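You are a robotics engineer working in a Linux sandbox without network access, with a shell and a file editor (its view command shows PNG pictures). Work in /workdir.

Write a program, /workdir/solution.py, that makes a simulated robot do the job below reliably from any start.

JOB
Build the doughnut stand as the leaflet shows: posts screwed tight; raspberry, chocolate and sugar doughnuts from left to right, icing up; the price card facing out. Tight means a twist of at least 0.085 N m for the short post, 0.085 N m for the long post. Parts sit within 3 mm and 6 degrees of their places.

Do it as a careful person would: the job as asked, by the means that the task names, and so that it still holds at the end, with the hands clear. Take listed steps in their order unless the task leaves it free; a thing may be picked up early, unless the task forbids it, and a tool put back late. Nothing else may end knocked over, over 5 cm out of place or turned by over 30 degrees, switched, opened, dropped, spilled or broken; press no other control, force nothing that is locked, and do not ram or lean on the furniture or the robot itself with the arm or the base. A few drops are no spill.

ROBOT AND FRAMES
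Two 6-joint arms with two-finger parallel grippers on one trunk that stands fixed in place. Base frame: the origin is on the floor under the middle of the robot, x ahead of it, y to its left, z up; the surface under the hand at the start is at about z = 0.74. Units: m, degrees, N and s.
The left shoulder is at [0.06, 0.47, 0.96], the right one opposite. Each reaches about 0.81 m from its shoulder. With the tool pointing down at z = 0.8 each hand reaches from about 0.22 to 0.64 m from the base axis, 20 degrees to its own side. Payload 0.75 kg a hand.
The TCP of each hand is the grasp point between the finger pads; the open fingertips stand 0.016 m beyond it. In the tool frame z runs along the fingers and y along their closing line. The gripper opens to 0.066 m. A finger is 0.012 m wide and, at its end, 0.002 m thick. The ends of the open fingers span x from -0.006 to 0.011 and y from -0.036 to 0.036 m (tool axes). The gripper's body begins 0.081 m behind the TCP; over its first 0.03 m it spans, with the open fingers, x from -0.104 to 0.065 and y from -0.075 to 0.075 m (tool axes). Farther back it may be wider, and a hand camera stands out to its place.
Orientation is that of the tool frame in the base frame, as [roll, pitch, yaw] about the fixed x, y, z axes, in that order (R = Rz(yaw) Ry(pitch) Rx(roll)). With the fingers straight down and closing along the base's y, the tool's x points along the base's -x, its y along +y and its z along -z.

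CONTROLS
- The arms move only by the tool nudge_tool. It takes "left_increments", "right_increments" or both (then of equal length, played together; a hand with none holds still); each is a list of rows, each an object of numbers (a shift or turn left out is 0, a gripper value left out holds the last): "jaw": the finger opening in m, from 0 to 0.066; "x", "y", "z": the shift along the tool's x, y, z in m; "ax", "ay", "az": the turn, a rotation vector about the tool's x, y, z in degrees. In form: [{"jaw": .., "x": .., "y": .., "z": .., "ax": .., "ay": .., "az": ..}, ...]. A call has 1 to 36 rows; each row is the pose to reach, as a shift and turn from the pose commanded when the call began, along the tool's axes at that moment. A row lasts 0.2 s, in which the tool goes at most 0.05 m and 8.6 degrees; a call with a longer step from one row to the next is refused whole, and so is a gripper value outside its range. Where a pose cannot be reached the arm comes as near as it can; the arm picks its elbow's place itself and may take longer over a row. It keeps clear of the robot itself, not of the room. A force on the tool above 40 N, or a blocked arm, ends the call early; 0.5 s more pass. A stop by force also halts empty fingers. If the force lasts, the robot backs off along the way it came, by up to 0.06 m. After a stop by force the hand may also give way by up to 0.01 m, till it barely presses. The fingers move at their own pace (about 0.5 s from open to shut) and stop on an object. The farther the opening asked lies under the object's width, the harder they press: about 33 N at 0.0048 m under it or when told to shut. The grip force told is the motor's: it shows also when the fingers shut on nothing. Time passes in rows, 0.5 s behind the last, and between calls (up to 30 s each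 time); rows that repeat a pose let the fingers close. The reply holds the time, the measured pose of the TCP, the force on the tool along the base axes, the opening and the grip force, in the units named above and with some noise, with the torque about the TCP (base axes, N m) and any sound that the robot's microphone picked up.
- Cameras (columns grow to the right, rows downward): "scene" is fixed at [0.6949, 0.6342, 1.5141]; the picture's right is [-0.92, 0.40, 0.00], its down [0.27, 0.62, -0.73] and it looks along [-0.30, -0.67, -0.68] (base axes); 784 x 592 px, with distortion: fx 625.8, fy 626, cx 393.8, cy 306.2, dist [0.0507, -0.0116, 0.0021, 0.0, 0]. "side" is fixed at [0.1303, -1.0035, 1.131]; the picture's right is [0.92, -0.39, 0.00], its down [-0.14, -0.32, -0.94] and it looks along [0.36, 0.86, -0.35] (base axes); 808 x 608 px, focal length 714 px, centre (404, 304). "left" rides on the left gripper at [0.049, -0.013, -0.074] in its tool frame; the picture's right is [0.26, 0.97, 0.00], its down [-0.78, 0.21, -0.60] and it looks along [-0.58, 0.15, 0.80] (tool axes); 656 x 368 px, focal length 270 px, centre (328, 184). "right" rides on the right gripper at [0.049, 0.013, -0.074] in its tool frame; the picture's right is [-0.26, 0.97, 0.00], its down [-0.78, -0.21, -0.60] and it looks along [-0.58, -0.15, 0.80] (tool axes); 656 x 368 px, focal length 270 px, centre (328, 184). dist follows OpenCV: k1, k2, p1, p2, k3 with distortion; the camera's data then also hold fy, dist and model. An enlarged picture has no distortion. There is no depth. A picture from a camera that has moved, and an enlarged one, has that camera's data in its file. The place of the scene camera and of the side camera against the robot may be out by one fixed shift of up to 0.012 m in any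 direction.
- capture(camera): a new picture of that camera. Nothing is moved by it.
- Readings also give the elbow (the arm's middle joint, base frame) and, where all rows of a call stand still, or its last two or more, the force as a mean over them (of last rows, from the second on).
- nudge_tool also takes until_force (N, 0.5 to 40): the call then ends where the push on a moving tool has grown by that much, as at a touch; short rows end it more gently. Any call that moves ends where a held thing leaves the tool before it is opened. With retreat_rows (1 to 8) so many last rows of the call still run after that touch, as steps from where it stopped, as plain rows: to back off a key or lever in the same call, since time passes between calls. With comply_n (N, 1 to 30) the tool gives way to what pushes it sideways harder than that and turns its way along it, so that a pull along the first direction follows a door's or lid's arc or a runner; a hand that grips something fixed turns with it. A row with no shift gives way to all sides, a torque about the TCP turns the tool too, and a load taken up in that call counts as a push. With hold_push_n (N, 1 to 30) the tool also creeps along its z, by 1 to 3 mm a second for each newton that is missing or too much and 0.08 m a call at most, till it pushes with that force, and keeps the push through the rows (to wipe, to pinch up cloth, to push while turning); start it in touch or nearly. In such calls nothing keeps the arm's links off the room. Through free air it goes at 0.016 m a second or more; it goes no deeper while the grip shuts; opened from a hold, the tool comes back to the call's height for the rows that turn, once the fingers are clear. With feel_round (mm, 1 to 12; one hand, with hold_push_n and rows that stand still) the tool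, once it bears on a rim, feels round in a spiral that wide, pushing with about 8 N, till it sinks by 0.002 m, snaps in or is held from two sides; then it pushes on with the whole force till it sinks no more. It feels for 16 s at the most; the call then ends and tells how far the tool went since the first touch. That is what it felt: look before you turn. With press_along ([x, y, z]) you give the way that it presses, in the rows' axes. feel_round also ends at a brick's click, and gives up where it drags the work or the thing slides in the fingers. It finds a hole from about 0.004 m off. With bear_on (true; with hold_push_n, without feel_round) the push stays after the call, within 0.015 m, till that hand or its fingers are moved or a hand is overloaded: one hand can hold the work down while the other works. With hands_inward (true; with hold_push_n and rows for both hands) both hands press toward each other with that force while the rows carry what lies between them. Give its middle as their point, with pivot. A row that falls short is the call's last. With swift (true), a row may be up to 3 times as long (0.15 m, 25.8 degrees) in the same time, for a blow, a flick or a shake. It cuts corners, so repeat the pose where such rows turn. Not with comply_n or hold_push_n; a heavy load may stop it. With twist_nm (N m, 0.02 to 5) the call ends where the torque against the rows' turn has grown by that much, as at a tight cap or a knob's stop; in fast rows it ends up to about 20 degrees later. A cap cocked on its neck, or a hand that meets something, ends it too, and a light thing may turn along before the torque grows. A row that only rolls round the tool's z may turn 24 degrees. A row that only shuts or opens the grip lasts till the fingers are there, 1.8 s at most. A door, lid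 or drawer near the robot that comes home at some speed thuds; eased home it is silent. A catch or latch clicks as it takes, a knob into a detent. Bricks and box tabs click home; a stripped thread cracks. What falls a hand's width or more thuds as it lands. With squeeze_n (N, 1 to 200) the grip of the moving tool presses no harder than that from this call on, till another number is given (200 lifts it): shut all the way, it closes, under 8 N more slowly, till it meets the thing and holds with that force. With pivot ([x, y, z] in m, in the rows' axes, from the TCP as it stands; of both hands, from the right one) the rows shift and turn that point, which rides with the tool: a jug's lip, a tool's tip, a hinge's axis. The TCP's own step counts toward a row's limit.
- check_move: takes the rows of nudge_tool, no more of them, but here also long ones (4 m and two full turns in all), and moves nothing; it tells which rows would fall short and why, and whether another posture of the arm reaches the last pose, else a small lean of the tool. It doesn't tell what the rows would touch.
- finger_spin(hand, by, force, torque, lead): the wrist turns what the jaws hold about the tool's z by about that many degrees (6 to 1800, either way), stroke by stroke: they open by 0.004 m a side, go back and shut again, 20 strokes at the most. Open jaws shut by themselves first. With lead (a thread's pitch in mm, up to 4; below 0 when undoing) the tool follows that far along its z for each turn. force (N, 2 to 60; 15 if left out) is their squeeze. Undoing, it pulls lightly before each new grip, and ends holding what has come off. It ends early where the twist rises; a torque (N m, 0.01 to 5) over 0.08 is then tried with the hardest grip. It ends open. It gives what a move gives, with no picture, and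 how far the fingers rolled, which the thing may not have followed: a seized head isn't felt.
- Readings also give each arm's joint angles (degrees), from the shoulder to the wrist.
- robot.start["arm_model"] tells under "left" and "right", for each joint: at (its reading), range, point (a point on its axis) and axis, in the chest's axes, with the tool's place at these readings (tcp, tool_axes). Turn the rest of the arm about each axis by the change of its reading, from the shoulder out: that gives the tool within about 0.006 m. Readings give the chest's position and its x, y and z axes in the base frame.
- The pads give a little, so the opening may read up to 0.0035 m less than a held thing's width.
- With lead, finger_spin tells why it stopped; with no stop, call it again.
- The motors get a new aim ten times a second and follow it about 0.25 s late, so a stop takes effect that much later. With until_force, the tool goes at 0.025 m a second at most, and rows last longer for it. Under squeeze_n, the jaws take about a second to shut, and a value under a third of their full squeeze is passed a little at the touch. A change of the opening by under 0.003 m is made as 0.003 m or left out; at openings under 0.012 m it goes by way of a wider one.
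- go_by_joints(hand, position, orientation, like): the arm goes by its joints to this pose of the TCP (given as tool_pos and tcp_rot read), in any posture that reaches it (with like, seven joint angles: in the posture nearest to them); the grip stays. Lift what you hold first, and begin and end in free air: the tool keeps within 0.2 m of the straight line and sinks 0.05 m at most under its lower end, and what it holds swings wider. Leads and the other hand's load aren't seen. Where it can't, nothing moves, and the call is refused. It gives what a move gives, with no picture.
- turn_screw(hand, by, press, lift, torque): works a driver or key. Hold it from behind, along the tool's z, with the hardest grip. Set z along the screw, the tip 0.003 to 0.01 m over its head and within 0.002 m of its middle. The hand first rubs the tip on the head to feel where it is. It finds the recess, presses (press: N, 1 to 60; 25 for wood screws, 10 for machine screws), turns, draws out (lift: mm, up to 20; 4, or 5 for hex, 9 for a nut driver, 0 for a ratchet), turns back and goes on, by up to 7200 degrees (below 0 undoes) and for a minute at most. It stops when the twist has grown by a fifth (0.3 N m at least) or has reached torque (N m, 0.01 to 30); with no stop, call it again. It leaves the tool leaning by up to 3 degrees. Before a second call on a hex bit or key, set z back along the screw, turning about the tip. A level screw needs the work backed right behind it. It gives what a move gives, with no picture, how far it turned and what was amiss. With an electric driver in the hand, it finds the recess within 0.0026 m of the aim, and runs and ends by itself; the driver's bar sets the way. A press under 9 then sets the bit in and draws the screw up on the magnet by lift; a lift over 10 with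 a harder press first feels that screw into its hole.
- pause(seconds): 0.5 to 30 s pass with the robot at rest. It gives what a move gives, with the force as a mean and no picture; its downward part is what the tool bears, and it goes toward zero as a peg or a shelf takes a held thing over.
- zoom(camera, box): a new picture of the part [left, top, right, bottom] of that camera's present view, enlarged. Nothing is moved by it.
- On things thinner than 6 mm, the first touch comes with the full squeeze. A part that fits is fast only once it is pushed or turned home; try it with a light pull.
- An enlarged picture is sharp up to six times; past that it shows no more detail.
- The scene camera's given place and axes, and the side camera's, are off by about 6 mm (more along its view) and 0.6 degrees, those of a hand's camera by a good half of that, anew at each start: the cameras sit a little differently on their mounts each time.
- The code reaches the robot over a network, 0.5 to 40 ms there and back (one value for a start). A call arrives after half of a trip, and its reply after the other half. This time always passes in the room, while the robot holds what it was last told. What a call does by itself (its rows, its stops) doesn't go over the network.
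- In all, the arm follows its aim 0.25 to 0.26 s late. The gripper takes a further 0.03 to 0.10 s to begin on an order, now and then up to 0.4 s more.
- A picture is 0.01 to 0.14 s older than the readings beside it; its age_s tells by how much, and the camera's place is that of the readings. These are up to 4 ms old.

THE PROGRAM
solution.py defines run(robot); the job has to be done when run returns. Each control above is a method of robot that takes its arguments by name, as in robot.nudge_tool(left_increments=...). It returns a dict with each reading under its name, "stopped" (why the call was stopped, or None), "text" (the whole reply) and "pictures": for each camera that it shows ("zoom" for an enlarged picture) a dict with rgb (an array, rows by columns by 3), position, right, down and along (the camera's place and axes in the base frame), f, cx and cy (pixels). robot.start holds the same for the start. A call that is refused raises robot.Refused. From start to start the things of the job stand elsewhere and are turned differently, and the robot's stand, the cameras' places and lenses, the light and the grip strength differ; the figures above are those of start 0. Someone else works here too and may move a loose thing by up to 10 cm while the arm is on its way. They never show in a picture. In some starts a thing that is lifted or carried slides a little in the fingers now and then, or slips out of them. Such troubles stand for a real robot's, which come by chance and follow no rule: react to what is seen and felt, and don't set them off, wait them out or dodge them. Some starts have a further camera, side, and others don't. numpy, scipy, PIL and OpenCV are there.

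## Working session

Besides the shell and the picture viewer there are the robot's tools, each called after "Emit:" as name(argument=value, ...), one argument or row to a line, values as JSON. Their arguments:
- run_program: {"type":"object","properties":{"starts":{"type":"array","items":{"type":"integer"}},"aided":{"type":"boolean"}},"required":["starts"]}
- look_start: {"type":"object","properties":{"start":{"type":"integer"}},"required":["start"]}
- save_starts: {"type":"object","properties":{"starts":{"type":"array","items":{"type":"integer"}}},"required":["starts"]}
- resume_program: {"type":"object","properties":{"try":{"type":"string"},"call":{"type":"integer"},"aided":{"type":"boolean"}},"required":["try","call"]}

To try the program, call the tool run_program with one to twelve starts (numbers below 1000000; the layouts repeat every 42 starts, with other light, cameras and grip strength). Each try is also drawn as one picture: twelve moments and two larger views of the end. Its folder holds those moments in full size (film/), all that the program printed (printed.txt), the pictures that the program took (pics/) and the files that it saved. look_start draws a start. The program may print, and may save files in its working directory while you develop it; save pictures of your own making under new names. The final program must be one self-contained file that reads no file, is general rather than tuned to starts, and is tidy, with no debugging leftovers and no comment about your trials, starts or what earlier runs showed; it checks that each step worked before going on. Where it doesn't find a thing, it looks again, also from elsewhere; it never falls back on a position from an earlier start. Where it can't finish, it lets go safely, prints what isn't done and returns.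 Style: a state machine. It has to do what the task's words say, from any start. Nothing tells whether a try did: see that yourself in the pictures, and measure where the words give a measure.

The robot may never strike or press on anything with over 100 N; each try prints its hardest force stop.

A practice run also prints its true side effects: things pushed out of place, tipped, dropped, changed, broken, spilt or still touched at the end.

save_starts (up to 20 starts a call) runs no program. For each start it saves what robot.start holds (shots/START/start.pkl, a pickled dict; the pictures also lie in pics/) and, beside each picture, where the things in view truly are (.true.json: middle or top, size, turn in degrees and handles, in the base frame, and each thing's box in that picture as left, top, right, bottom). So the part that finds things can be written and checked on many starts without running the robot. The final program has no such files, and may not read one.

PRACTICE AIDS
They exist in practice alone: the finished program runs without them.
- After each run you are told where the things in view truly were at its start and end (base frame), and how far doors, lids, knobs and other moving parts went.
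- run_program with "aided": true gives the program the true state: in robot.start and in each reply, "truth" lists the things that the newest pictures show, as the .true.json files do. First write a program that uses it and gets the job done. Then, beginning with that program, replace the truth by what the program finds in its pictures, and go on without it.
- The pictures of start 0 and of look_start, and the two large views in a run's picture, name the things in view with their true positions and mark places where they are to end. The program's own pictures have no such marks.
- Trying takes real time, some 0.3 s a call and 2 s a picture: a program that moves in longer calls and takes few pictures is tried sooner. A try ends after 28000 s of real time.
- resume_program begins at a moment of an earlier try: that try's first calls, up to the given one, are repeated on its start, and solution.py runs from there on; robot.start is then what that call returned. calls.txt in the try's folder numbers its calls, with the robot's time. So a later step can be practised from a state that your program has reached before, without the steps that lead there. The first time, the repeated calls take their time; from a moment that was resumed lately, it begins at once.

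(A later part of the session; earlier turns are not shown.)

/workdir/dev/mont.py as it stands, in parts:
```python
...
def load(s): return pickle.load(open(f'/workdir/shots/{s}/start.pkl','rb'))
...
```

View /workdir/out/m0.png

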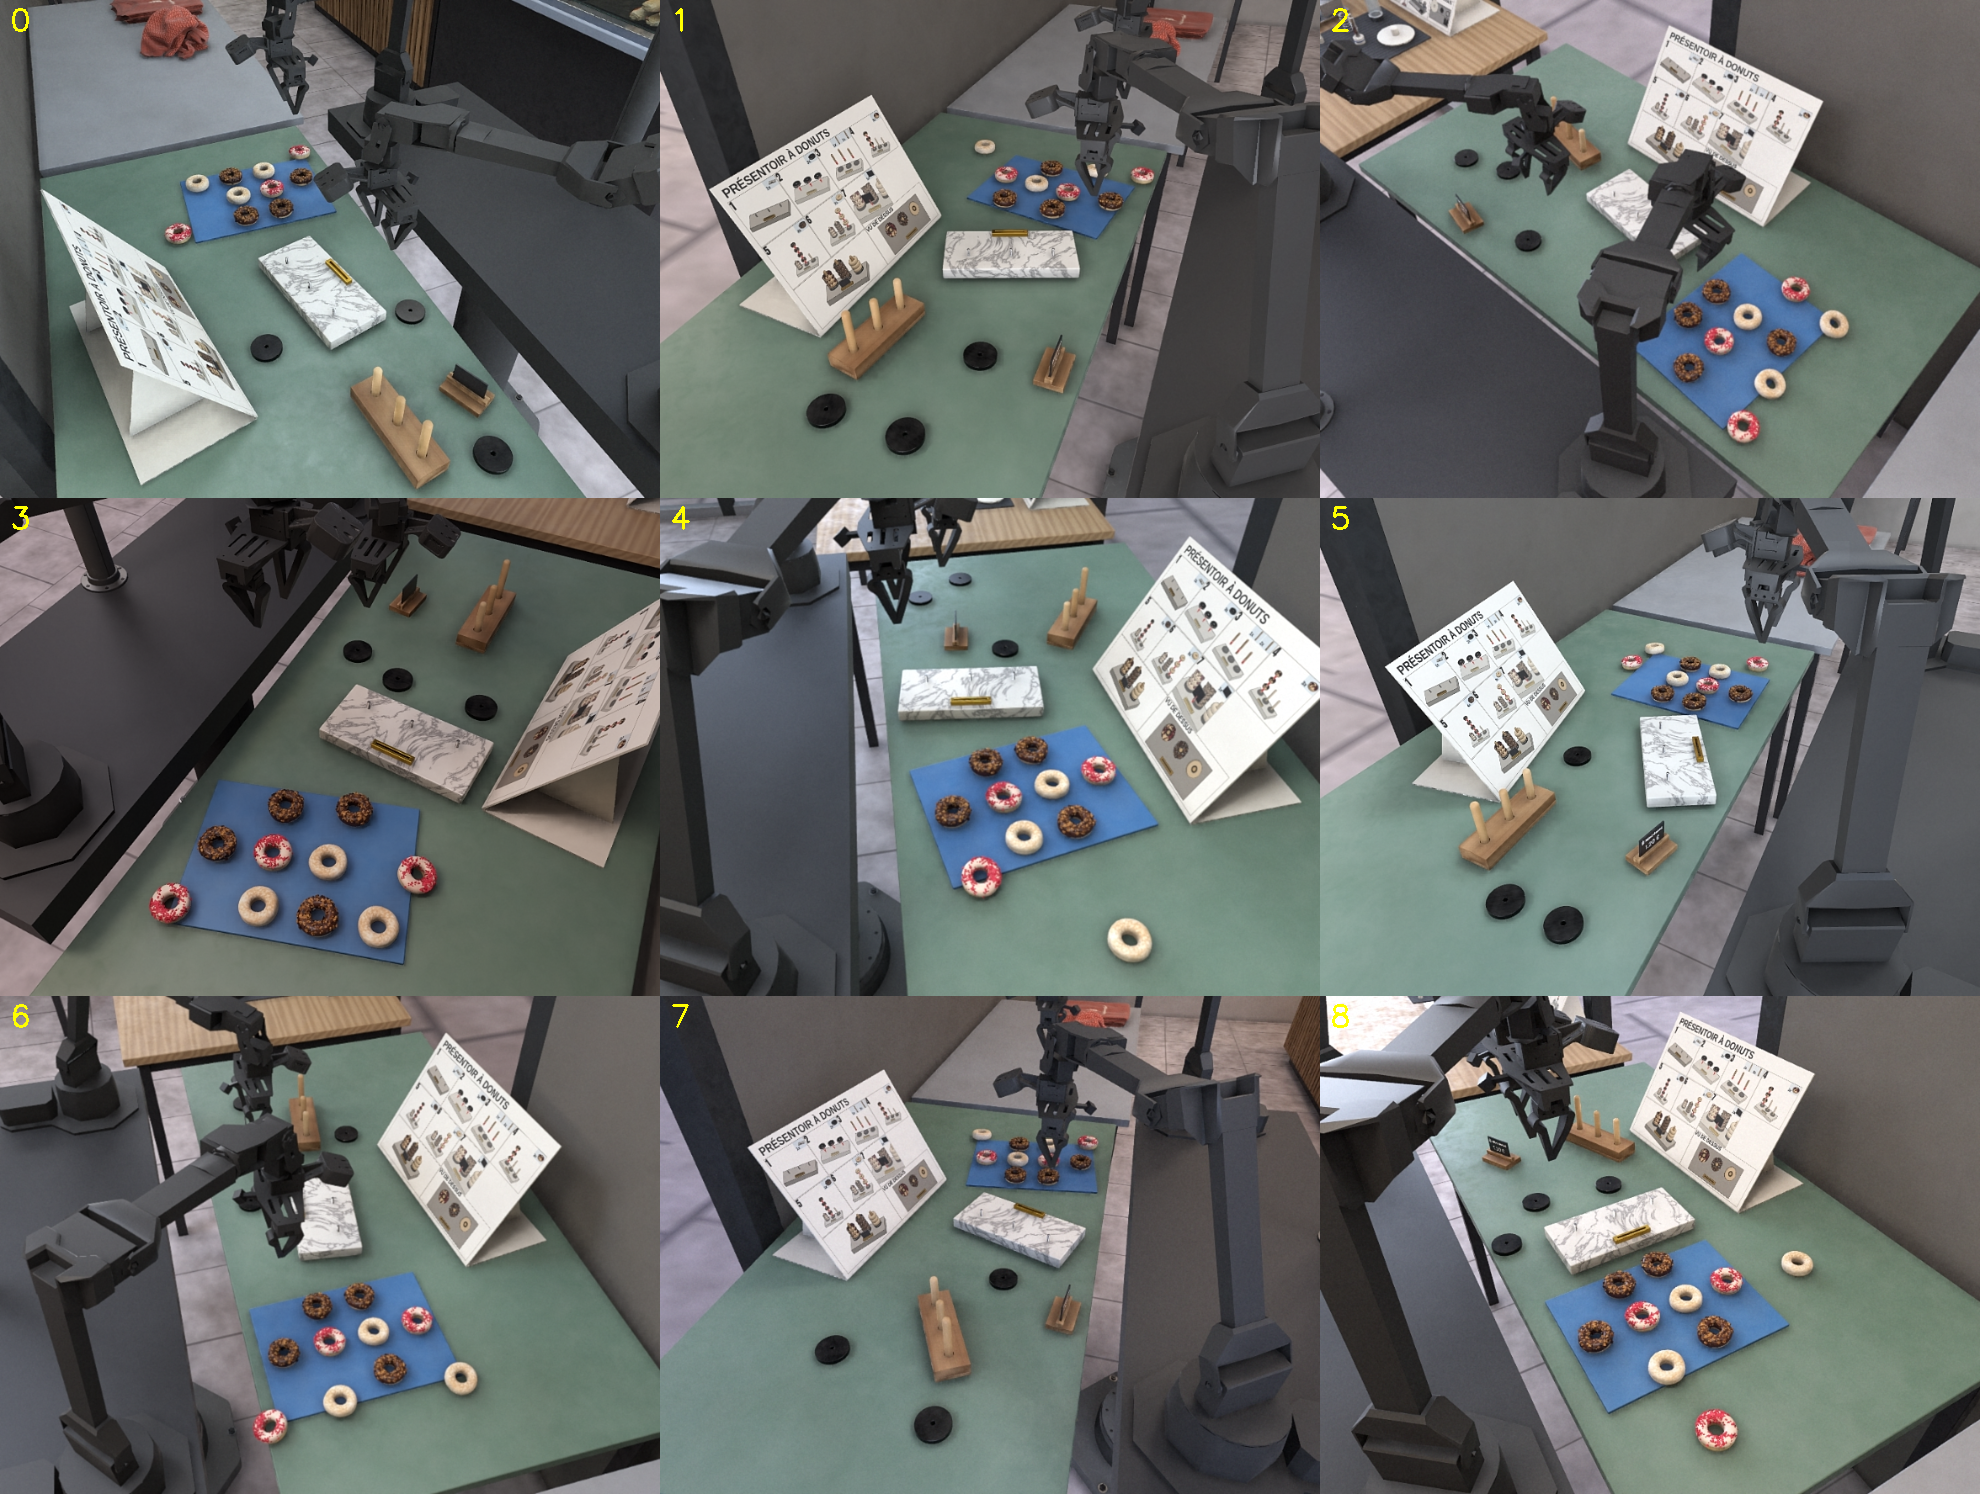

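View /workdir/out/m1.png

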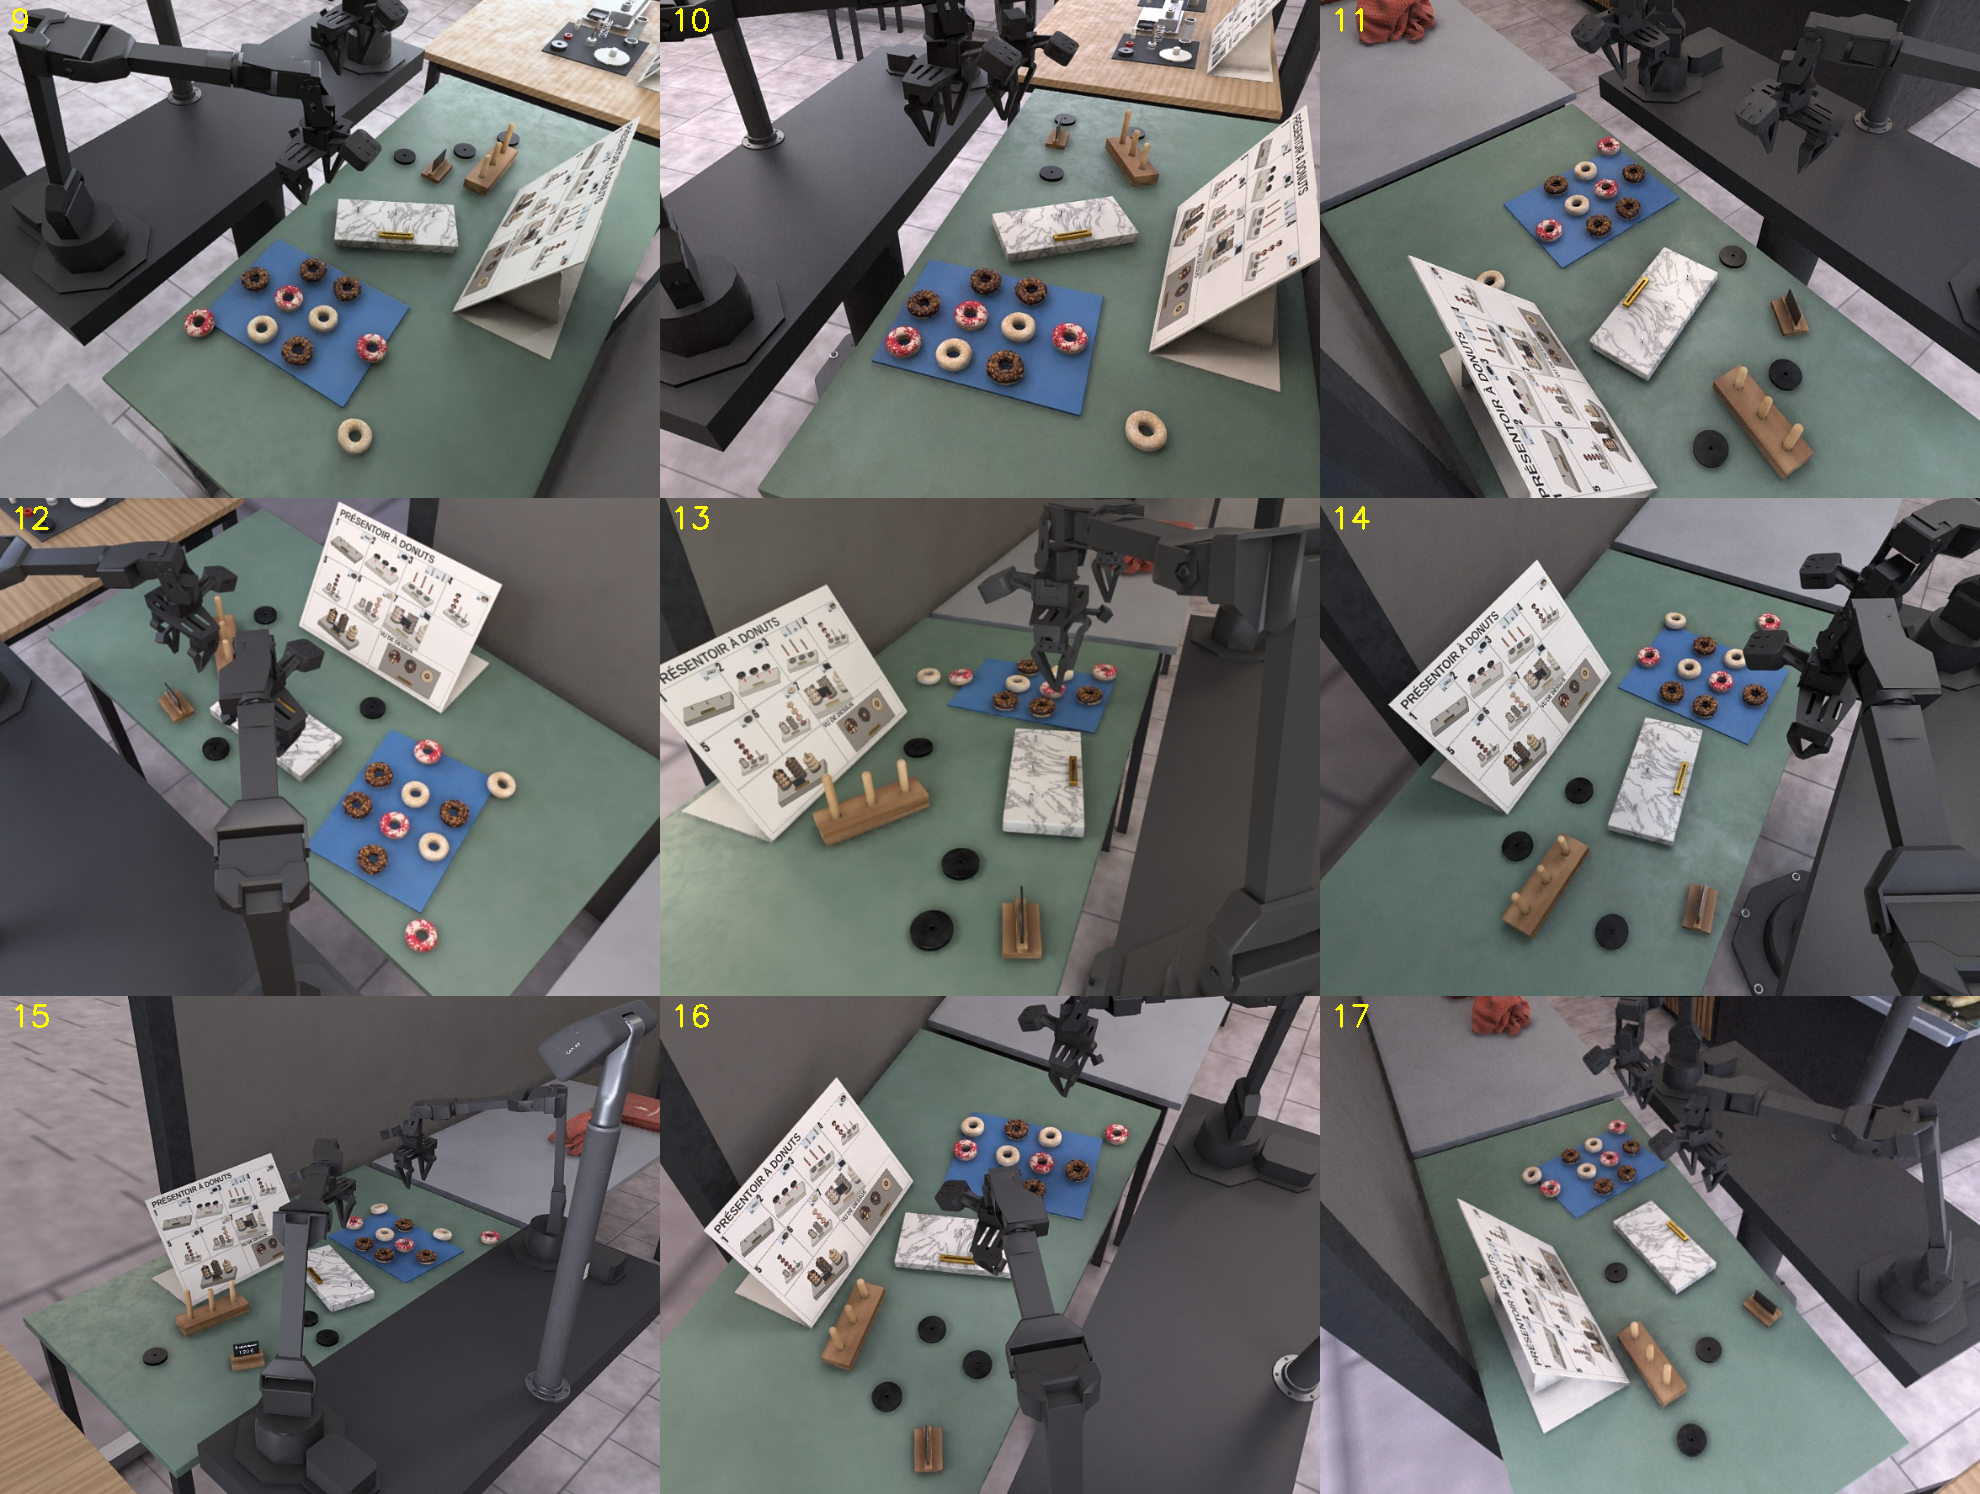

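```bash
cd /workdir && python3 - <<'EOF'
import json,pickle,glob
import numpy as np
from collections import defaultdict
allt={}
for s in range(32):
    th={}
    for f in glob.glob(f'/workdir/shots/{s}/pics/*.true.json'):
        j=json.load(open(f))
        for t in j['things']:
            th[(t['name'],tuple(t.get('centre',t.get('top',[]))))]=t
        ks=[k for k in j if k not in('things','time_s')]
        if ks: print(ks)
    allt[s]=list(th.values())
names=defaultdict(list)
for s,l in allt.items():
    for t in l: names[t['name']].append((s,t))
for n,l in names.items():
    c=np.array([t['centre'] for s,t in l])
    print(n,len(l),c.min(0),c.max(0),set(tuple(t['size']) for s,t in l), set(k for s,t in l for k in t), set(t['tilt'] for s,t in l))
for s,l in allt.items():
    print(s,[(t['name'][:5],t['centre'],t['yaw']) for t in sorted(l,key=lambda t:t['name']) if 'doughnut' not in t['name'] and 'disc' not in t['name']])
pickle.dump(allt,open('dev/truth.pkl','wb'))
EOF
cat > solution.py <<'EOF'
import cv2, numpy as np, pickle
def run(robot):
    print([a for a in dir(robot) if not a.startswith('_')])
    print(robot.start.get('truth'))
    r=robot.zoom(camera='side',box=[400,100,680,340])
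    print({k:v for k,v in r.items() if k!='pictures'})
    print({k:(v if k!='rgb' else v.shape) for k,v in r['pictures']['zoom'].items()})
    for box in ([450,110,590,215],[540,120,680,225],[420,160,560,265],[490,200,630,305],[405,205,545,310],[260,250,440,385],[180,170,330,290]):
        robot.zoom(camera='side',box=box)
    robot.zoom(camera='left',box=[120,240,380,368])
    robot.zoom(camera='left',box=[120,30,340,160])
    robot.zoom(camera='scene',box=[400,410,620,590])
    robot.zoom(camera='scene',box=[290,270,520,440])
EOF
```

```text
marble stand base 32 [ 0.356 -0.072  0.762] [0.588 0.118 0.762] {(0.27, 0.13, 0.045)} {'yaw', 'size', 'box', 'name', 'centre', 'foot_top_z', 'tilt'} {0}
price card 32 [0.276 0.208 0.775] [0.486 0.5   0.775] {(0.06, 0.003, 0.046)} {'yaw', 'size', 'box', 'name', 'centre', 'foot_top_z', 'tilt'} {0}
slate disc 96 [ 0.264 -0.114  0.744] [0.742 0.625 0.744] {(0.058, 0.058, 0.009)} {'yaw', 'size', 'box', 'name', 'centre', 'foot_top_z', 'tilt'} {0}
mini raspberry doughnut 96 [ 0.278 -0.577  0.75 ] [ 0.746 -0.134  0.756] {(0.056, 0.053, 0.021)} {'yaw', 'size', 'box', 'name', 'centre', 'foot_top_z', 'tilt'} {0, 5, 7, 9, 10, 11, 12, 13, 14, 16}
mini chocolate doughnut 128 [ 0.279 -0.509  0.756] [ 0.593 -0.05   0.756] {(0.056, 0.053, 0.021)} {'yaw', 'size', 'box', 'name', 'centre', 'foot_top_z', 'tilt'} {0}
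mini sugar doughnut 96 [ 0.373 -0.543  0.75 ] [ 0.747 -0.135  0.756] {(0.056, 0.053, 0.021)} {'yaw', 'size', 'box', 'name', 'centre', 'foot_top_z', 'tilt'} {0, 10, 11, 12, 14, 15, 16}
short post 32 [0.433 0.218 0.79 ] [0.665 0.429 0.79 ] {(0.014, 0.014, 0.085)} {'yaw', 'size', 'box', 'name', 'centre', 'foot_top_z', 'tilt'} {0}
0 [('marbl', [0.43, -0.06, 0.762], -79.0), ('price', [0.292, 0.256, 0.775], -67.0), ('short', [0.433, 0.268, 0.79], -83.0)]
1 [('marbl', [0.503, 0.043, 0.762], 23.0), ('price', [0.327, 0.292, 0.775], -88.0), ('short', [0.632, 0.339, 0.79], -99.0)]
2 [('marbl', [0.555, -0.068, 0.762], 82.0), ('price', [0.289, 0.238, 0.775], -103.0), ('short', [0.621, 0.241, 0.79], -101.0)]
3 [('marbl', [0.462, -0.06, 0.762], -5.0), ('price', [0.321, 0.309, 0.775], -97.0), ('short', [0.49, 0.319, 0.79], -93.0)]
4 [('marbl', [0.398, 0.118, 0.762], -8.0), ('price', [0.398, 0.327, 0.775], -99.0), ('short', [0.665, 0.334, 0.79], -124.0)]
5 [('marbl', [0.427, 0.074, 0.762], -59.0), ('price', [0.357, 0.316, 0.775], -105.0), ('short', [0.606, 0.375, 0.79], -91.0)]
6 [('marbl', [0.506, 0.077, 0.762], -98.0), ('price', [0.395, 0.36, 0.775], -96.0), ('short', [0.541, 0.379, 0.79], -98.0)]
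7 [('marbl', [0.413, -0.001, 0.762], -18.0), ('price', [0.278, 0.232, 0.775], -96.0), ('short', [0.48, 0.334, 0.79], -60.0)]
8 [('marbl', [0.473, -0.047, 0.762], 1.0), ('price', [0.352, 0.331, 0.775], -61.0), ('short', [0.581, 0.282, 0.79], -67.0)]
9 [('marbl', [0.459, 0.009, 0.762], 33.0), ('price', [0.436, 0.243, 0.775], -90.0), ('short', [0.545, 0.324, 0.79], -90.0)]
10 [('marbl', [0.48, 0.024, 0.762], 33.0), ('price', [0.376, 0.388, 0.775], -86.0), ('short', [0.57, 0.336, 0.79], -59.0)]
11 [('marbl', [0.51, 0.03, 0.762], 18.0), ('price', [0.32, 0.208, 0.775], -121.0), ('short', [0.519, 0.308, 0.79], -97.0)]
12 [('marbl', [0.474, 0.026, 0.762], 93.0), ('price', [0.361, 0.228, 0.775], -99.0), ('short', [0.553, 0.281, 0.79], -123.0)]
13 [('marbl', [0.356, 0.068, 0.762], -75.0), ('price', [0.297, 0.378, 0.775], -70.0), ('short', [0.603, 0.253, 0.79], -127.0)]
14 [('marbl', [0.51, 0.04, 0.762], -80.0), ('price', [0.332, 0.248, 0.775], -79.0), ('short', [0.598, 0.325, 0.79], -93.0)]
15 [('marbl', [0.478, -0.046, 0.762], 162.0), ('price', [0.38, 0.329, 0.775], -120.0), ('short', [0.574, 0.285, 0.79], -100.0)]
16 [('marbl', [0.494, -0.027, 0.762], -160.0), ('price', [0.345, 0.389, 0.775], -60.0), ('short', [0.601, 0.236, 0.79], -81.0)]
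17 [('marbl', [0.419, 0.044, 0.762], -81.0), ('price', [0.305, 0.318, 0.775], -77.0), ('short', [0.597, 0.312, 0.79], -84.0)]
18 [('marbl', [0.588, 0.048, 0.762], 93.0), ('price', [0.287, 0.319, 0.775], -71.0), ('short', [0.541, 0.346, 0.79], -127.0)]
19 [('marbl', [0.503, -0.072, 0.762], 40.0), ('price', [0.305, 0.234, 0.775], -96.0), ('short', [0.618, 0.22, 0.79], -98.0)]
20 [('marbl', [0.5, 0.03, 0.762], -90.0), ('price', [0.484, 0.25, 0.775], -79.0), ('short', [0.645, 0.325, 0.79], -86.0)]
21 [('marbl', [0.414, 0.036, 0.762], 47.0), ('price', [0.334, 0.344, 0.775], -95.0), ('short', [0.49, 0.337, 0.79], -73.0)]
22 [('marbl', [0.402, 0.064, 0.762], -76.0), ('price', [0.276, 0.28, 0.775], -86.0), ('short', [0.607, 0.302, 0.79], -103.0)]
23 [('marbl', [0.525, 0.038, 0.762], 177.0), ('price', [0.361, 0.221, 0.775], -80.0), ('short', [0.599, 0.261, 0.79], -122.0)]
24 [('marbl', [0.383, 0.05, 0.762], 116.0), ('price', [0.326, 0.277, 0.775], -103.0), ('short', [0.463, 0.328, 0.79], -63.0)]
25 [('marbl', [0.409, 0.037, 0.762], 143.0), ('price', [0.322, 0.369, 0.775], -103.0), ('short', [0.612, 0.321, 0.79], -122.0)]
26 [('marbl', [0.449, 0.095, 0.762], -5.0), ('price', [0.446, 0.5, 0.775], -55.0), ('short', [0.623, 0.337, 0.79], -77.0)]
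27 [('marbl', [0.438, -0.009, 0.762], 83.0), ('price', [0.486, 0.347, 0.775], -89.0), ('short', [0.64, 0.306, 0.79], -90.0)]
28 [('marbl', [0.56, 0.061, 0.762], -7.0), ('price', [0.48, 0.293, 0.775], -75.0), ('short', [0.591, 0.309, 0.79], -88.0)]
29 [('marbl', [0.492, 0.099, 0.762], -84.0), ('price', [0.363, 0.382, 0.775], -82.0), ('short', [0.538, 0.429, 0.79], -119.0)]
30 [('marbl', [0.496, -0.066, 0.762], -175.0), ('price', [0.318, 0.318, 0.775], -55.0), ('short', [0.556, 0.218, 0.79], -110.0)]
31 [('marbl', [0.521, -0.025, 0.762], -55.0), ('price', [0.313, 0.256, 0.775], -85.0), ('short', [0.538, 0.273, 0.79], -91.0)]
```

Emit:
run_program(
  starts=[0],
  aided=true,
)

```text
start 0: the program ran to its end; ended at 0 s after 12 calls; force stops 0; side effects: none; picture: runs/003_start0/film.png
truly, at the start (base frame, m): marble stand base middle [0.43, -0.06, 0.762], turned -79.0 degrees; price card middle [0.292, 0.256, 0.775], turned -67.0 degrees; slate disc middle [0.318, 0.363, 0.744], turned -24.0 degrees; mini raspberry doughnut middle [0.407, -0.419, 0.756], turned 86.0 degrees; mini raspberry doughnut middle [0.653, -0.346, 0.75], turned 78.0 degrees; mini raspberry doughnut middle [0.283, -0.552, 0.754], turned -113.0 degrees; slate disc middle [0.572, 0.033, 0.744], turned 9.0 degrees; mini chocolate doughnut middle [0.322, -0.436, 0.756], turned 80.0 degrees; mini chocolate doughnut middle [0.497, -0.34, 0.756], turned -6.0 degrees; mini chocolate doughnut middle [0.486, -0.509, 0.756], turned 61.0 degrees; mini chocolate doughnut middle [0.412, -0.334, 0.756], turned 128.0 degrees; slate disc middle [0.289, 0.062, 0.744], turned -77.0 degrees; mini sugar doughnut middle [0.401, -0.503, 0.756], turned -165.0 degrees; mini sugar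 doughnut middle [0.57, -0.515, 0.756], turned -98.0 degrees; mini sugar doughnut middle [0.491, -0.424, 0.756], turned -31.0 degrees; short post middle [0.433, 0.268, 0.79], turned -83.0 degrees
truly, at the end (base frame, m): marble stand base middle [0.43, -0.06, 0.762], turned -79.0 degrees; price card middle [0.292, 0.256, 0.775], turned -67.0 degrees; slate disc middle [0.318, 0.363, 0.744], turned -24.0 degrees; mini raspberry doughnut middle [0.407, -0.419, 0.756], turned 86.0 degrees; mini raspberry doughnut middle [0.653, -0.346, 0.75], turned 78.0 degrees; mini raspberry doughnut middle [0.283, -0.552, 0.754], turned -113.0 degrees; slate disc middle [0.572, 0.033, 0.744], turned 9.0 degrees; mini chocolate doughnut middle [0.322, -0.436, 0.756], turned 80.0 degrees; mini chocolate doughnut middle [0.497, -0.34, 0.756], turned -6.0 degrees; mini chocolate doughnut middle [0.486, -0.509, 0.756], turned 61.0 degrees; mini chocolate doughnut middle [0.412, -0.334, 0.756], turned 128.0 degrees; slate disc middle [0.289, 0.062, 0.744], turned -77.0 degrees; mini sugar doughnut middle [0.401, -0.503, 0.756], turned -165.0 degrees; mini sugar doughnut middle [0.57, -0.515, 0.756], turned -98.0 degrees; mini sugar doughnut middle [0.491, -0.424, 0.756], turned -31.0 degrees; short post middle [0.433, 0.268, 0.79], turned -83.0 degrees
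rd', 'centre': [0.292, 0.256, 0.775], 'size': [0.06, 0.003, 0.046], 'yaw': -67.0, 'tilt': 0, 'foot_top_z': [0.752, 0.798]}, {'name': 'slate disc', 'centre': [0.318, 0.363, 0.744], 'size': [0.058, 0.058, 0.009], 'yaw': -24.0, 'tilt': 0, 'foot_top_z': [0.74, 0.749]}, {'name': 'mini raspberry doughnut', 'centre': [0.407, -0.419, 0.756], 'size': [0.056, 0.053, 0.021], 'yaw': 86.0, 'tilt': 0, 'foot_top_z': [0.746, 0.767]}, {'name': 'mini raspberry doughnut', 'centre': [0.653, -0.346, 0.75], 'size': [0.056, 0.053, 0.021], 'yaw': 78.0, 'tilt': 0, 'foot_top_z': [0.74, 0.761]}, {'name': 'mini raspberry doughnut', 'centre': [0.283, -0.552, 0.754], 'size': [0.056, 0.053, 0.021], 'yaw': -113.0, 'tilt': 9, 'foot_top_z': [0.738, 0.77]}, {'name': 'slate disc', 'centre': [0.572, 0.033, 0.744], 'size': [0.058, 0.058, 0.009], 'yaw': 9.0, 'tilt': 0, 'foot_top_z': [0.74, 0.749]}, {'name': 'mini chocolate doughnut', 'centre': [0.322, -0.436, 0.756], 'size': [0.056, 0.053, 0.021], 'yaw': 80.0, 'tilt': 0, 'foot_top_z': [0.746, 0.767]}, {'name': 'mini chocolate doughnut', 'centre': [0.497, -0.34, 0.756], 'size': [0.056, 0.053, 0.021], 'yaw': -6.0, 'tilt': 0, 'foot_top_z': [0.746, 0.767]}, {'name': 'mini chocolate doughnut', 'centre': [0.486, -0.509, 0.756], 'size': [0.056, 0.053, 0.021], 'yaw': 61.0, 'tilt': 0, 'foot_top_z': [0.746, 0.767]}, {'name': 'mini chocolate doughnut', 'centre': [0.412, -0.334, 0.756], 'size': [0.056, 0.053, 0.021], 'yaw': 128.0, 'tilt': 0, 'foot_top_z': [0.746, 0.767]}, {'name': 'slate disc', 'centre': [0.289, 0.062, 0.744], 'size': [0.058, 0.058, 0.009], 'yaw': -77.0, 'tilt': 0, 'foot_top_z': [0.74, 0.749]}, {'name': 'mini sugar doughnut', 'centre': [0.401, -0.503, 0.756], 'size': [0.056, 0.053, 0.021], 'yaw': -165.0, 'tilt': 0, 'foot_top_z': [0.746, 0.767]}, {'name':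 'mini sugar doughnut', 'centre': [0.57, -0.515, 0.756], 'size': [0.056, 0.053, 0.021], 'yaw': -98.0, 'tilt': 0, 'foot_top_z': [0.746, 0.767]}, {'name': 'mini sugar doughnut', 'centre': [0.491, -0.424, 0.756], 'size': [0.056, 0.053, 0.021], 'yaw': -31.0, 'tilt': 0, 'foot_top_z': [0.746, 0.767]}, {'name': 'short post', 'centre': [0.433, 0.268, 0.79], 'size': [0.014, 0.014, 0.085], 'yaw': -83.0, 'tilt': 0, 'foot_top_z': [0.748, 0.833]}]}
{'position': array([ 0.1303, -1.0035,  1.131 ]), 'right': array([ 0.9209, -0.3899,  0.    ]), 'down': array([-0.1372, -0.324 , -0.9361]), 'along': array([ 0.365 ,  0.862 , -0.3518]), 'f': 1808.4, 'cx': 59.5, 'cy': 516.8, 'age_s': 0.044, 'rgb': (608, 808, 3)}
```

```bash
cd /workdir && ls -R runs/003_start0; head -c 1500 runs/003_start0/printed.txt; cat runs/003_start0/calls.txt
```

```text
runs/003_start0:
calls.txt
film
film.png
pics
printed.txt
solution.py

runs/003_start0/film:
00_0s.png
01_0s.png
02_0s.png
03_0s.png
04_0s.png
05_0s.png
06_0s.png
07_0s.png
08_0s.png
09_0s.png
10_0s.png
11_0s.png

runs/003_start0/pics:
000_left.json
000_left.png
000_right.json
000_right.png
000_scene.json
000_scene.png
000_side.json
000_side.png
001_zoom.json
001_zoom.png
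002_zoom.json
002_zoom.png
003_zoom.json
003_zoom.png
004_zoom.json
004_zoom.png
005_zoom.json
005_zoom.png
006_zoom.json
006_zoom.png
007_zoom.json
007_zoom.png
008_zoom.json
008_zoom.png
009_zoom.json
009_zoom.png
010_zoom.json
010_zoom.png
011_zoom.json
011_zoom.png
012_zoom.json
012_zoom.png
['Refused', 'start']
[{'name': 'marble stand base', 'centre': [0.43, -0.06, 0.762], 'size': [0.27, 0.13, 0.045], 'yaw': -79.0, 'tilt': 0, 'foot_top_z': [0.74, 0.785]}, {'name': 'price card', 'centre': [0.292, 0.256, 0.775], 'size': [0.06, 0.003, 0.046], 'yaw': -67.0, 'tilt': 0, 'foot_top_z': [0.752, 0.798]}, {'name': 'slate disc', 'centre': [0.318, 0.363, 0.744], 'size': [0.058, 0.058, 0.009], 'yaw': -24.0, 'tilt': 0, 'foot_top_z': [0.74, 0.749]}, {'name': 'mini raspberry doughnut', 'centre': [0.407, -0.419, 0.756], 'size': [0.056, 0.053, 0.021], 'yaw': 86.0, 'tilt': 0, 'foot_top_z': [0.746, 0.767]}, {'name': 'mini raspberry doughnut', 'centre': [0.653, -0.346, 0.75], 'size': [0.056, 0.053, 0.021], 'yaw': 78.0, 'tilt': 0, 'foot_top_z': [0.74, 0.761]}, {'name': 'mini raspberry doughnut', 'centre': [0.283, -0.552, 0.754], 'size': [0.056, 0.053, 0.021], 'yaw': -113.0, 'tilt': 9, 'foot_top_z': [0.738, 0.77]}, {'name': 'slate disc', 'centre': [0.572, 0.033, 0.744], 'size': [0.058, 0.058, 0.009], 'yaw': 9.0, 'tilt': 0, 'foot_top_z': [0.74, 0.749]}, {'name': 'mini chocolate doughnut', 'centre': [0.322, -0.436, 0.756], 'size': [0.056, 0.053, 0.021], 'yaw': 80.0, 'tilt': 0, 'foot_top_z': [0.746, 0.767]}, {'name': 'mini chocolate doughnut', 'centre': [0.497, -0.34, 0.756], 'size': [0.056, 0.053, 0.021], 'yaw': -6.0, 'tilt': 0, 'foot_top_z': [0.746, 0.767]}, {'name': 'mini chocolate doughnut', 'centre': [0.486, -0.509, 0.756], 'size': [0.056, 0.053, 0.021], 'yaw': 61.0, 'tilt': 0, 'foot1 0.1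 s zoom
2 0.1 s zoom
3 0.1 s zoom
4 0.1 s zoom
5 0.1 s zoom
6 0.1 s zoom
7 0.1 s zoom
8 0.1 s zoom
9 0.1 s zoom
10 0.2 s zoom
11 0.2 s zoom
12 0.2 s zoom
```

View /workdir/runs/003_start0/pics/001_zoom.png

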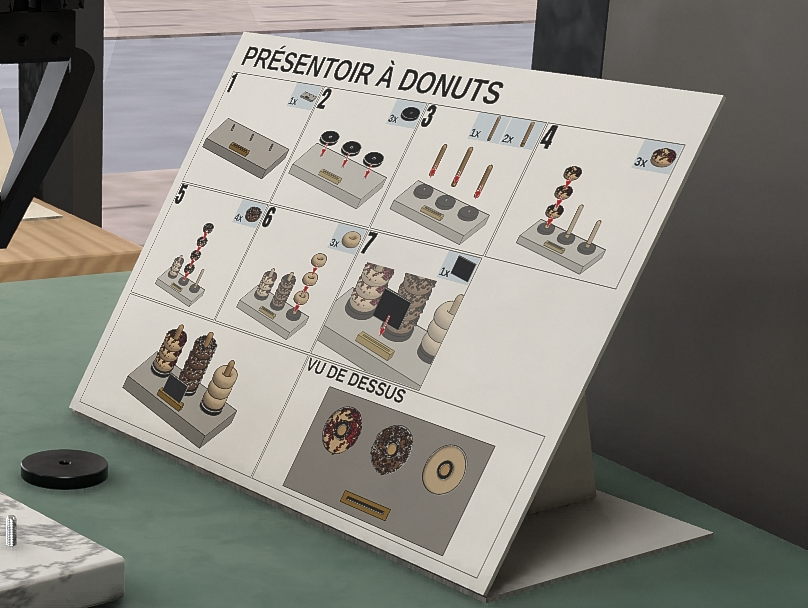

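```bash
cd /workdir && cat > dev/tile.py <<'EOF'
import sys, cv2, numpy as np, os
# tile.py out cols width files...
out=sys.argv[1]; cols=int(sys.argv[2]); w=int(sys.argv[3])
ims=[]
for f in sys.argv[4:]:
    im=cv2.imread(f); im=cv2.resize(im,(w,int(im.shape[0]*w/im.shape[1])),interpolation=cv2.INTER_AREA if im.shape[1]>w else cv2.INTER_CUBIC)
    cv2.putText(im,os.path.basename(f)[:-4],(4,14),0,0.5,(0,255,255),1); ims.append(im)
rows=[]
for i in range(0,len(ims),cols):
    r=ims[i:i+cols]; h=max(x.shape[0] for x in r)
    r=[np.pad(x,((0,h-x.shape[0]),(0,0),(0,0))) for x in r]+[np.zeros((h,w,3),np.uint8)]*(cols-len(r))
    rows.append(np.hstack(r))
cv2.imwrite(out,np.vstack(rows))
EOF
p=runs/003_start0/pics; python3 dev/tile.py out/a.png 2 808 $p/00[2-5]_zoom.png; python3 dev/tile.py out/b.png 2 808 $p/00[7-9]_zoom.png $p/01[0-2]_zoom.png
```

```text
(no output)
```

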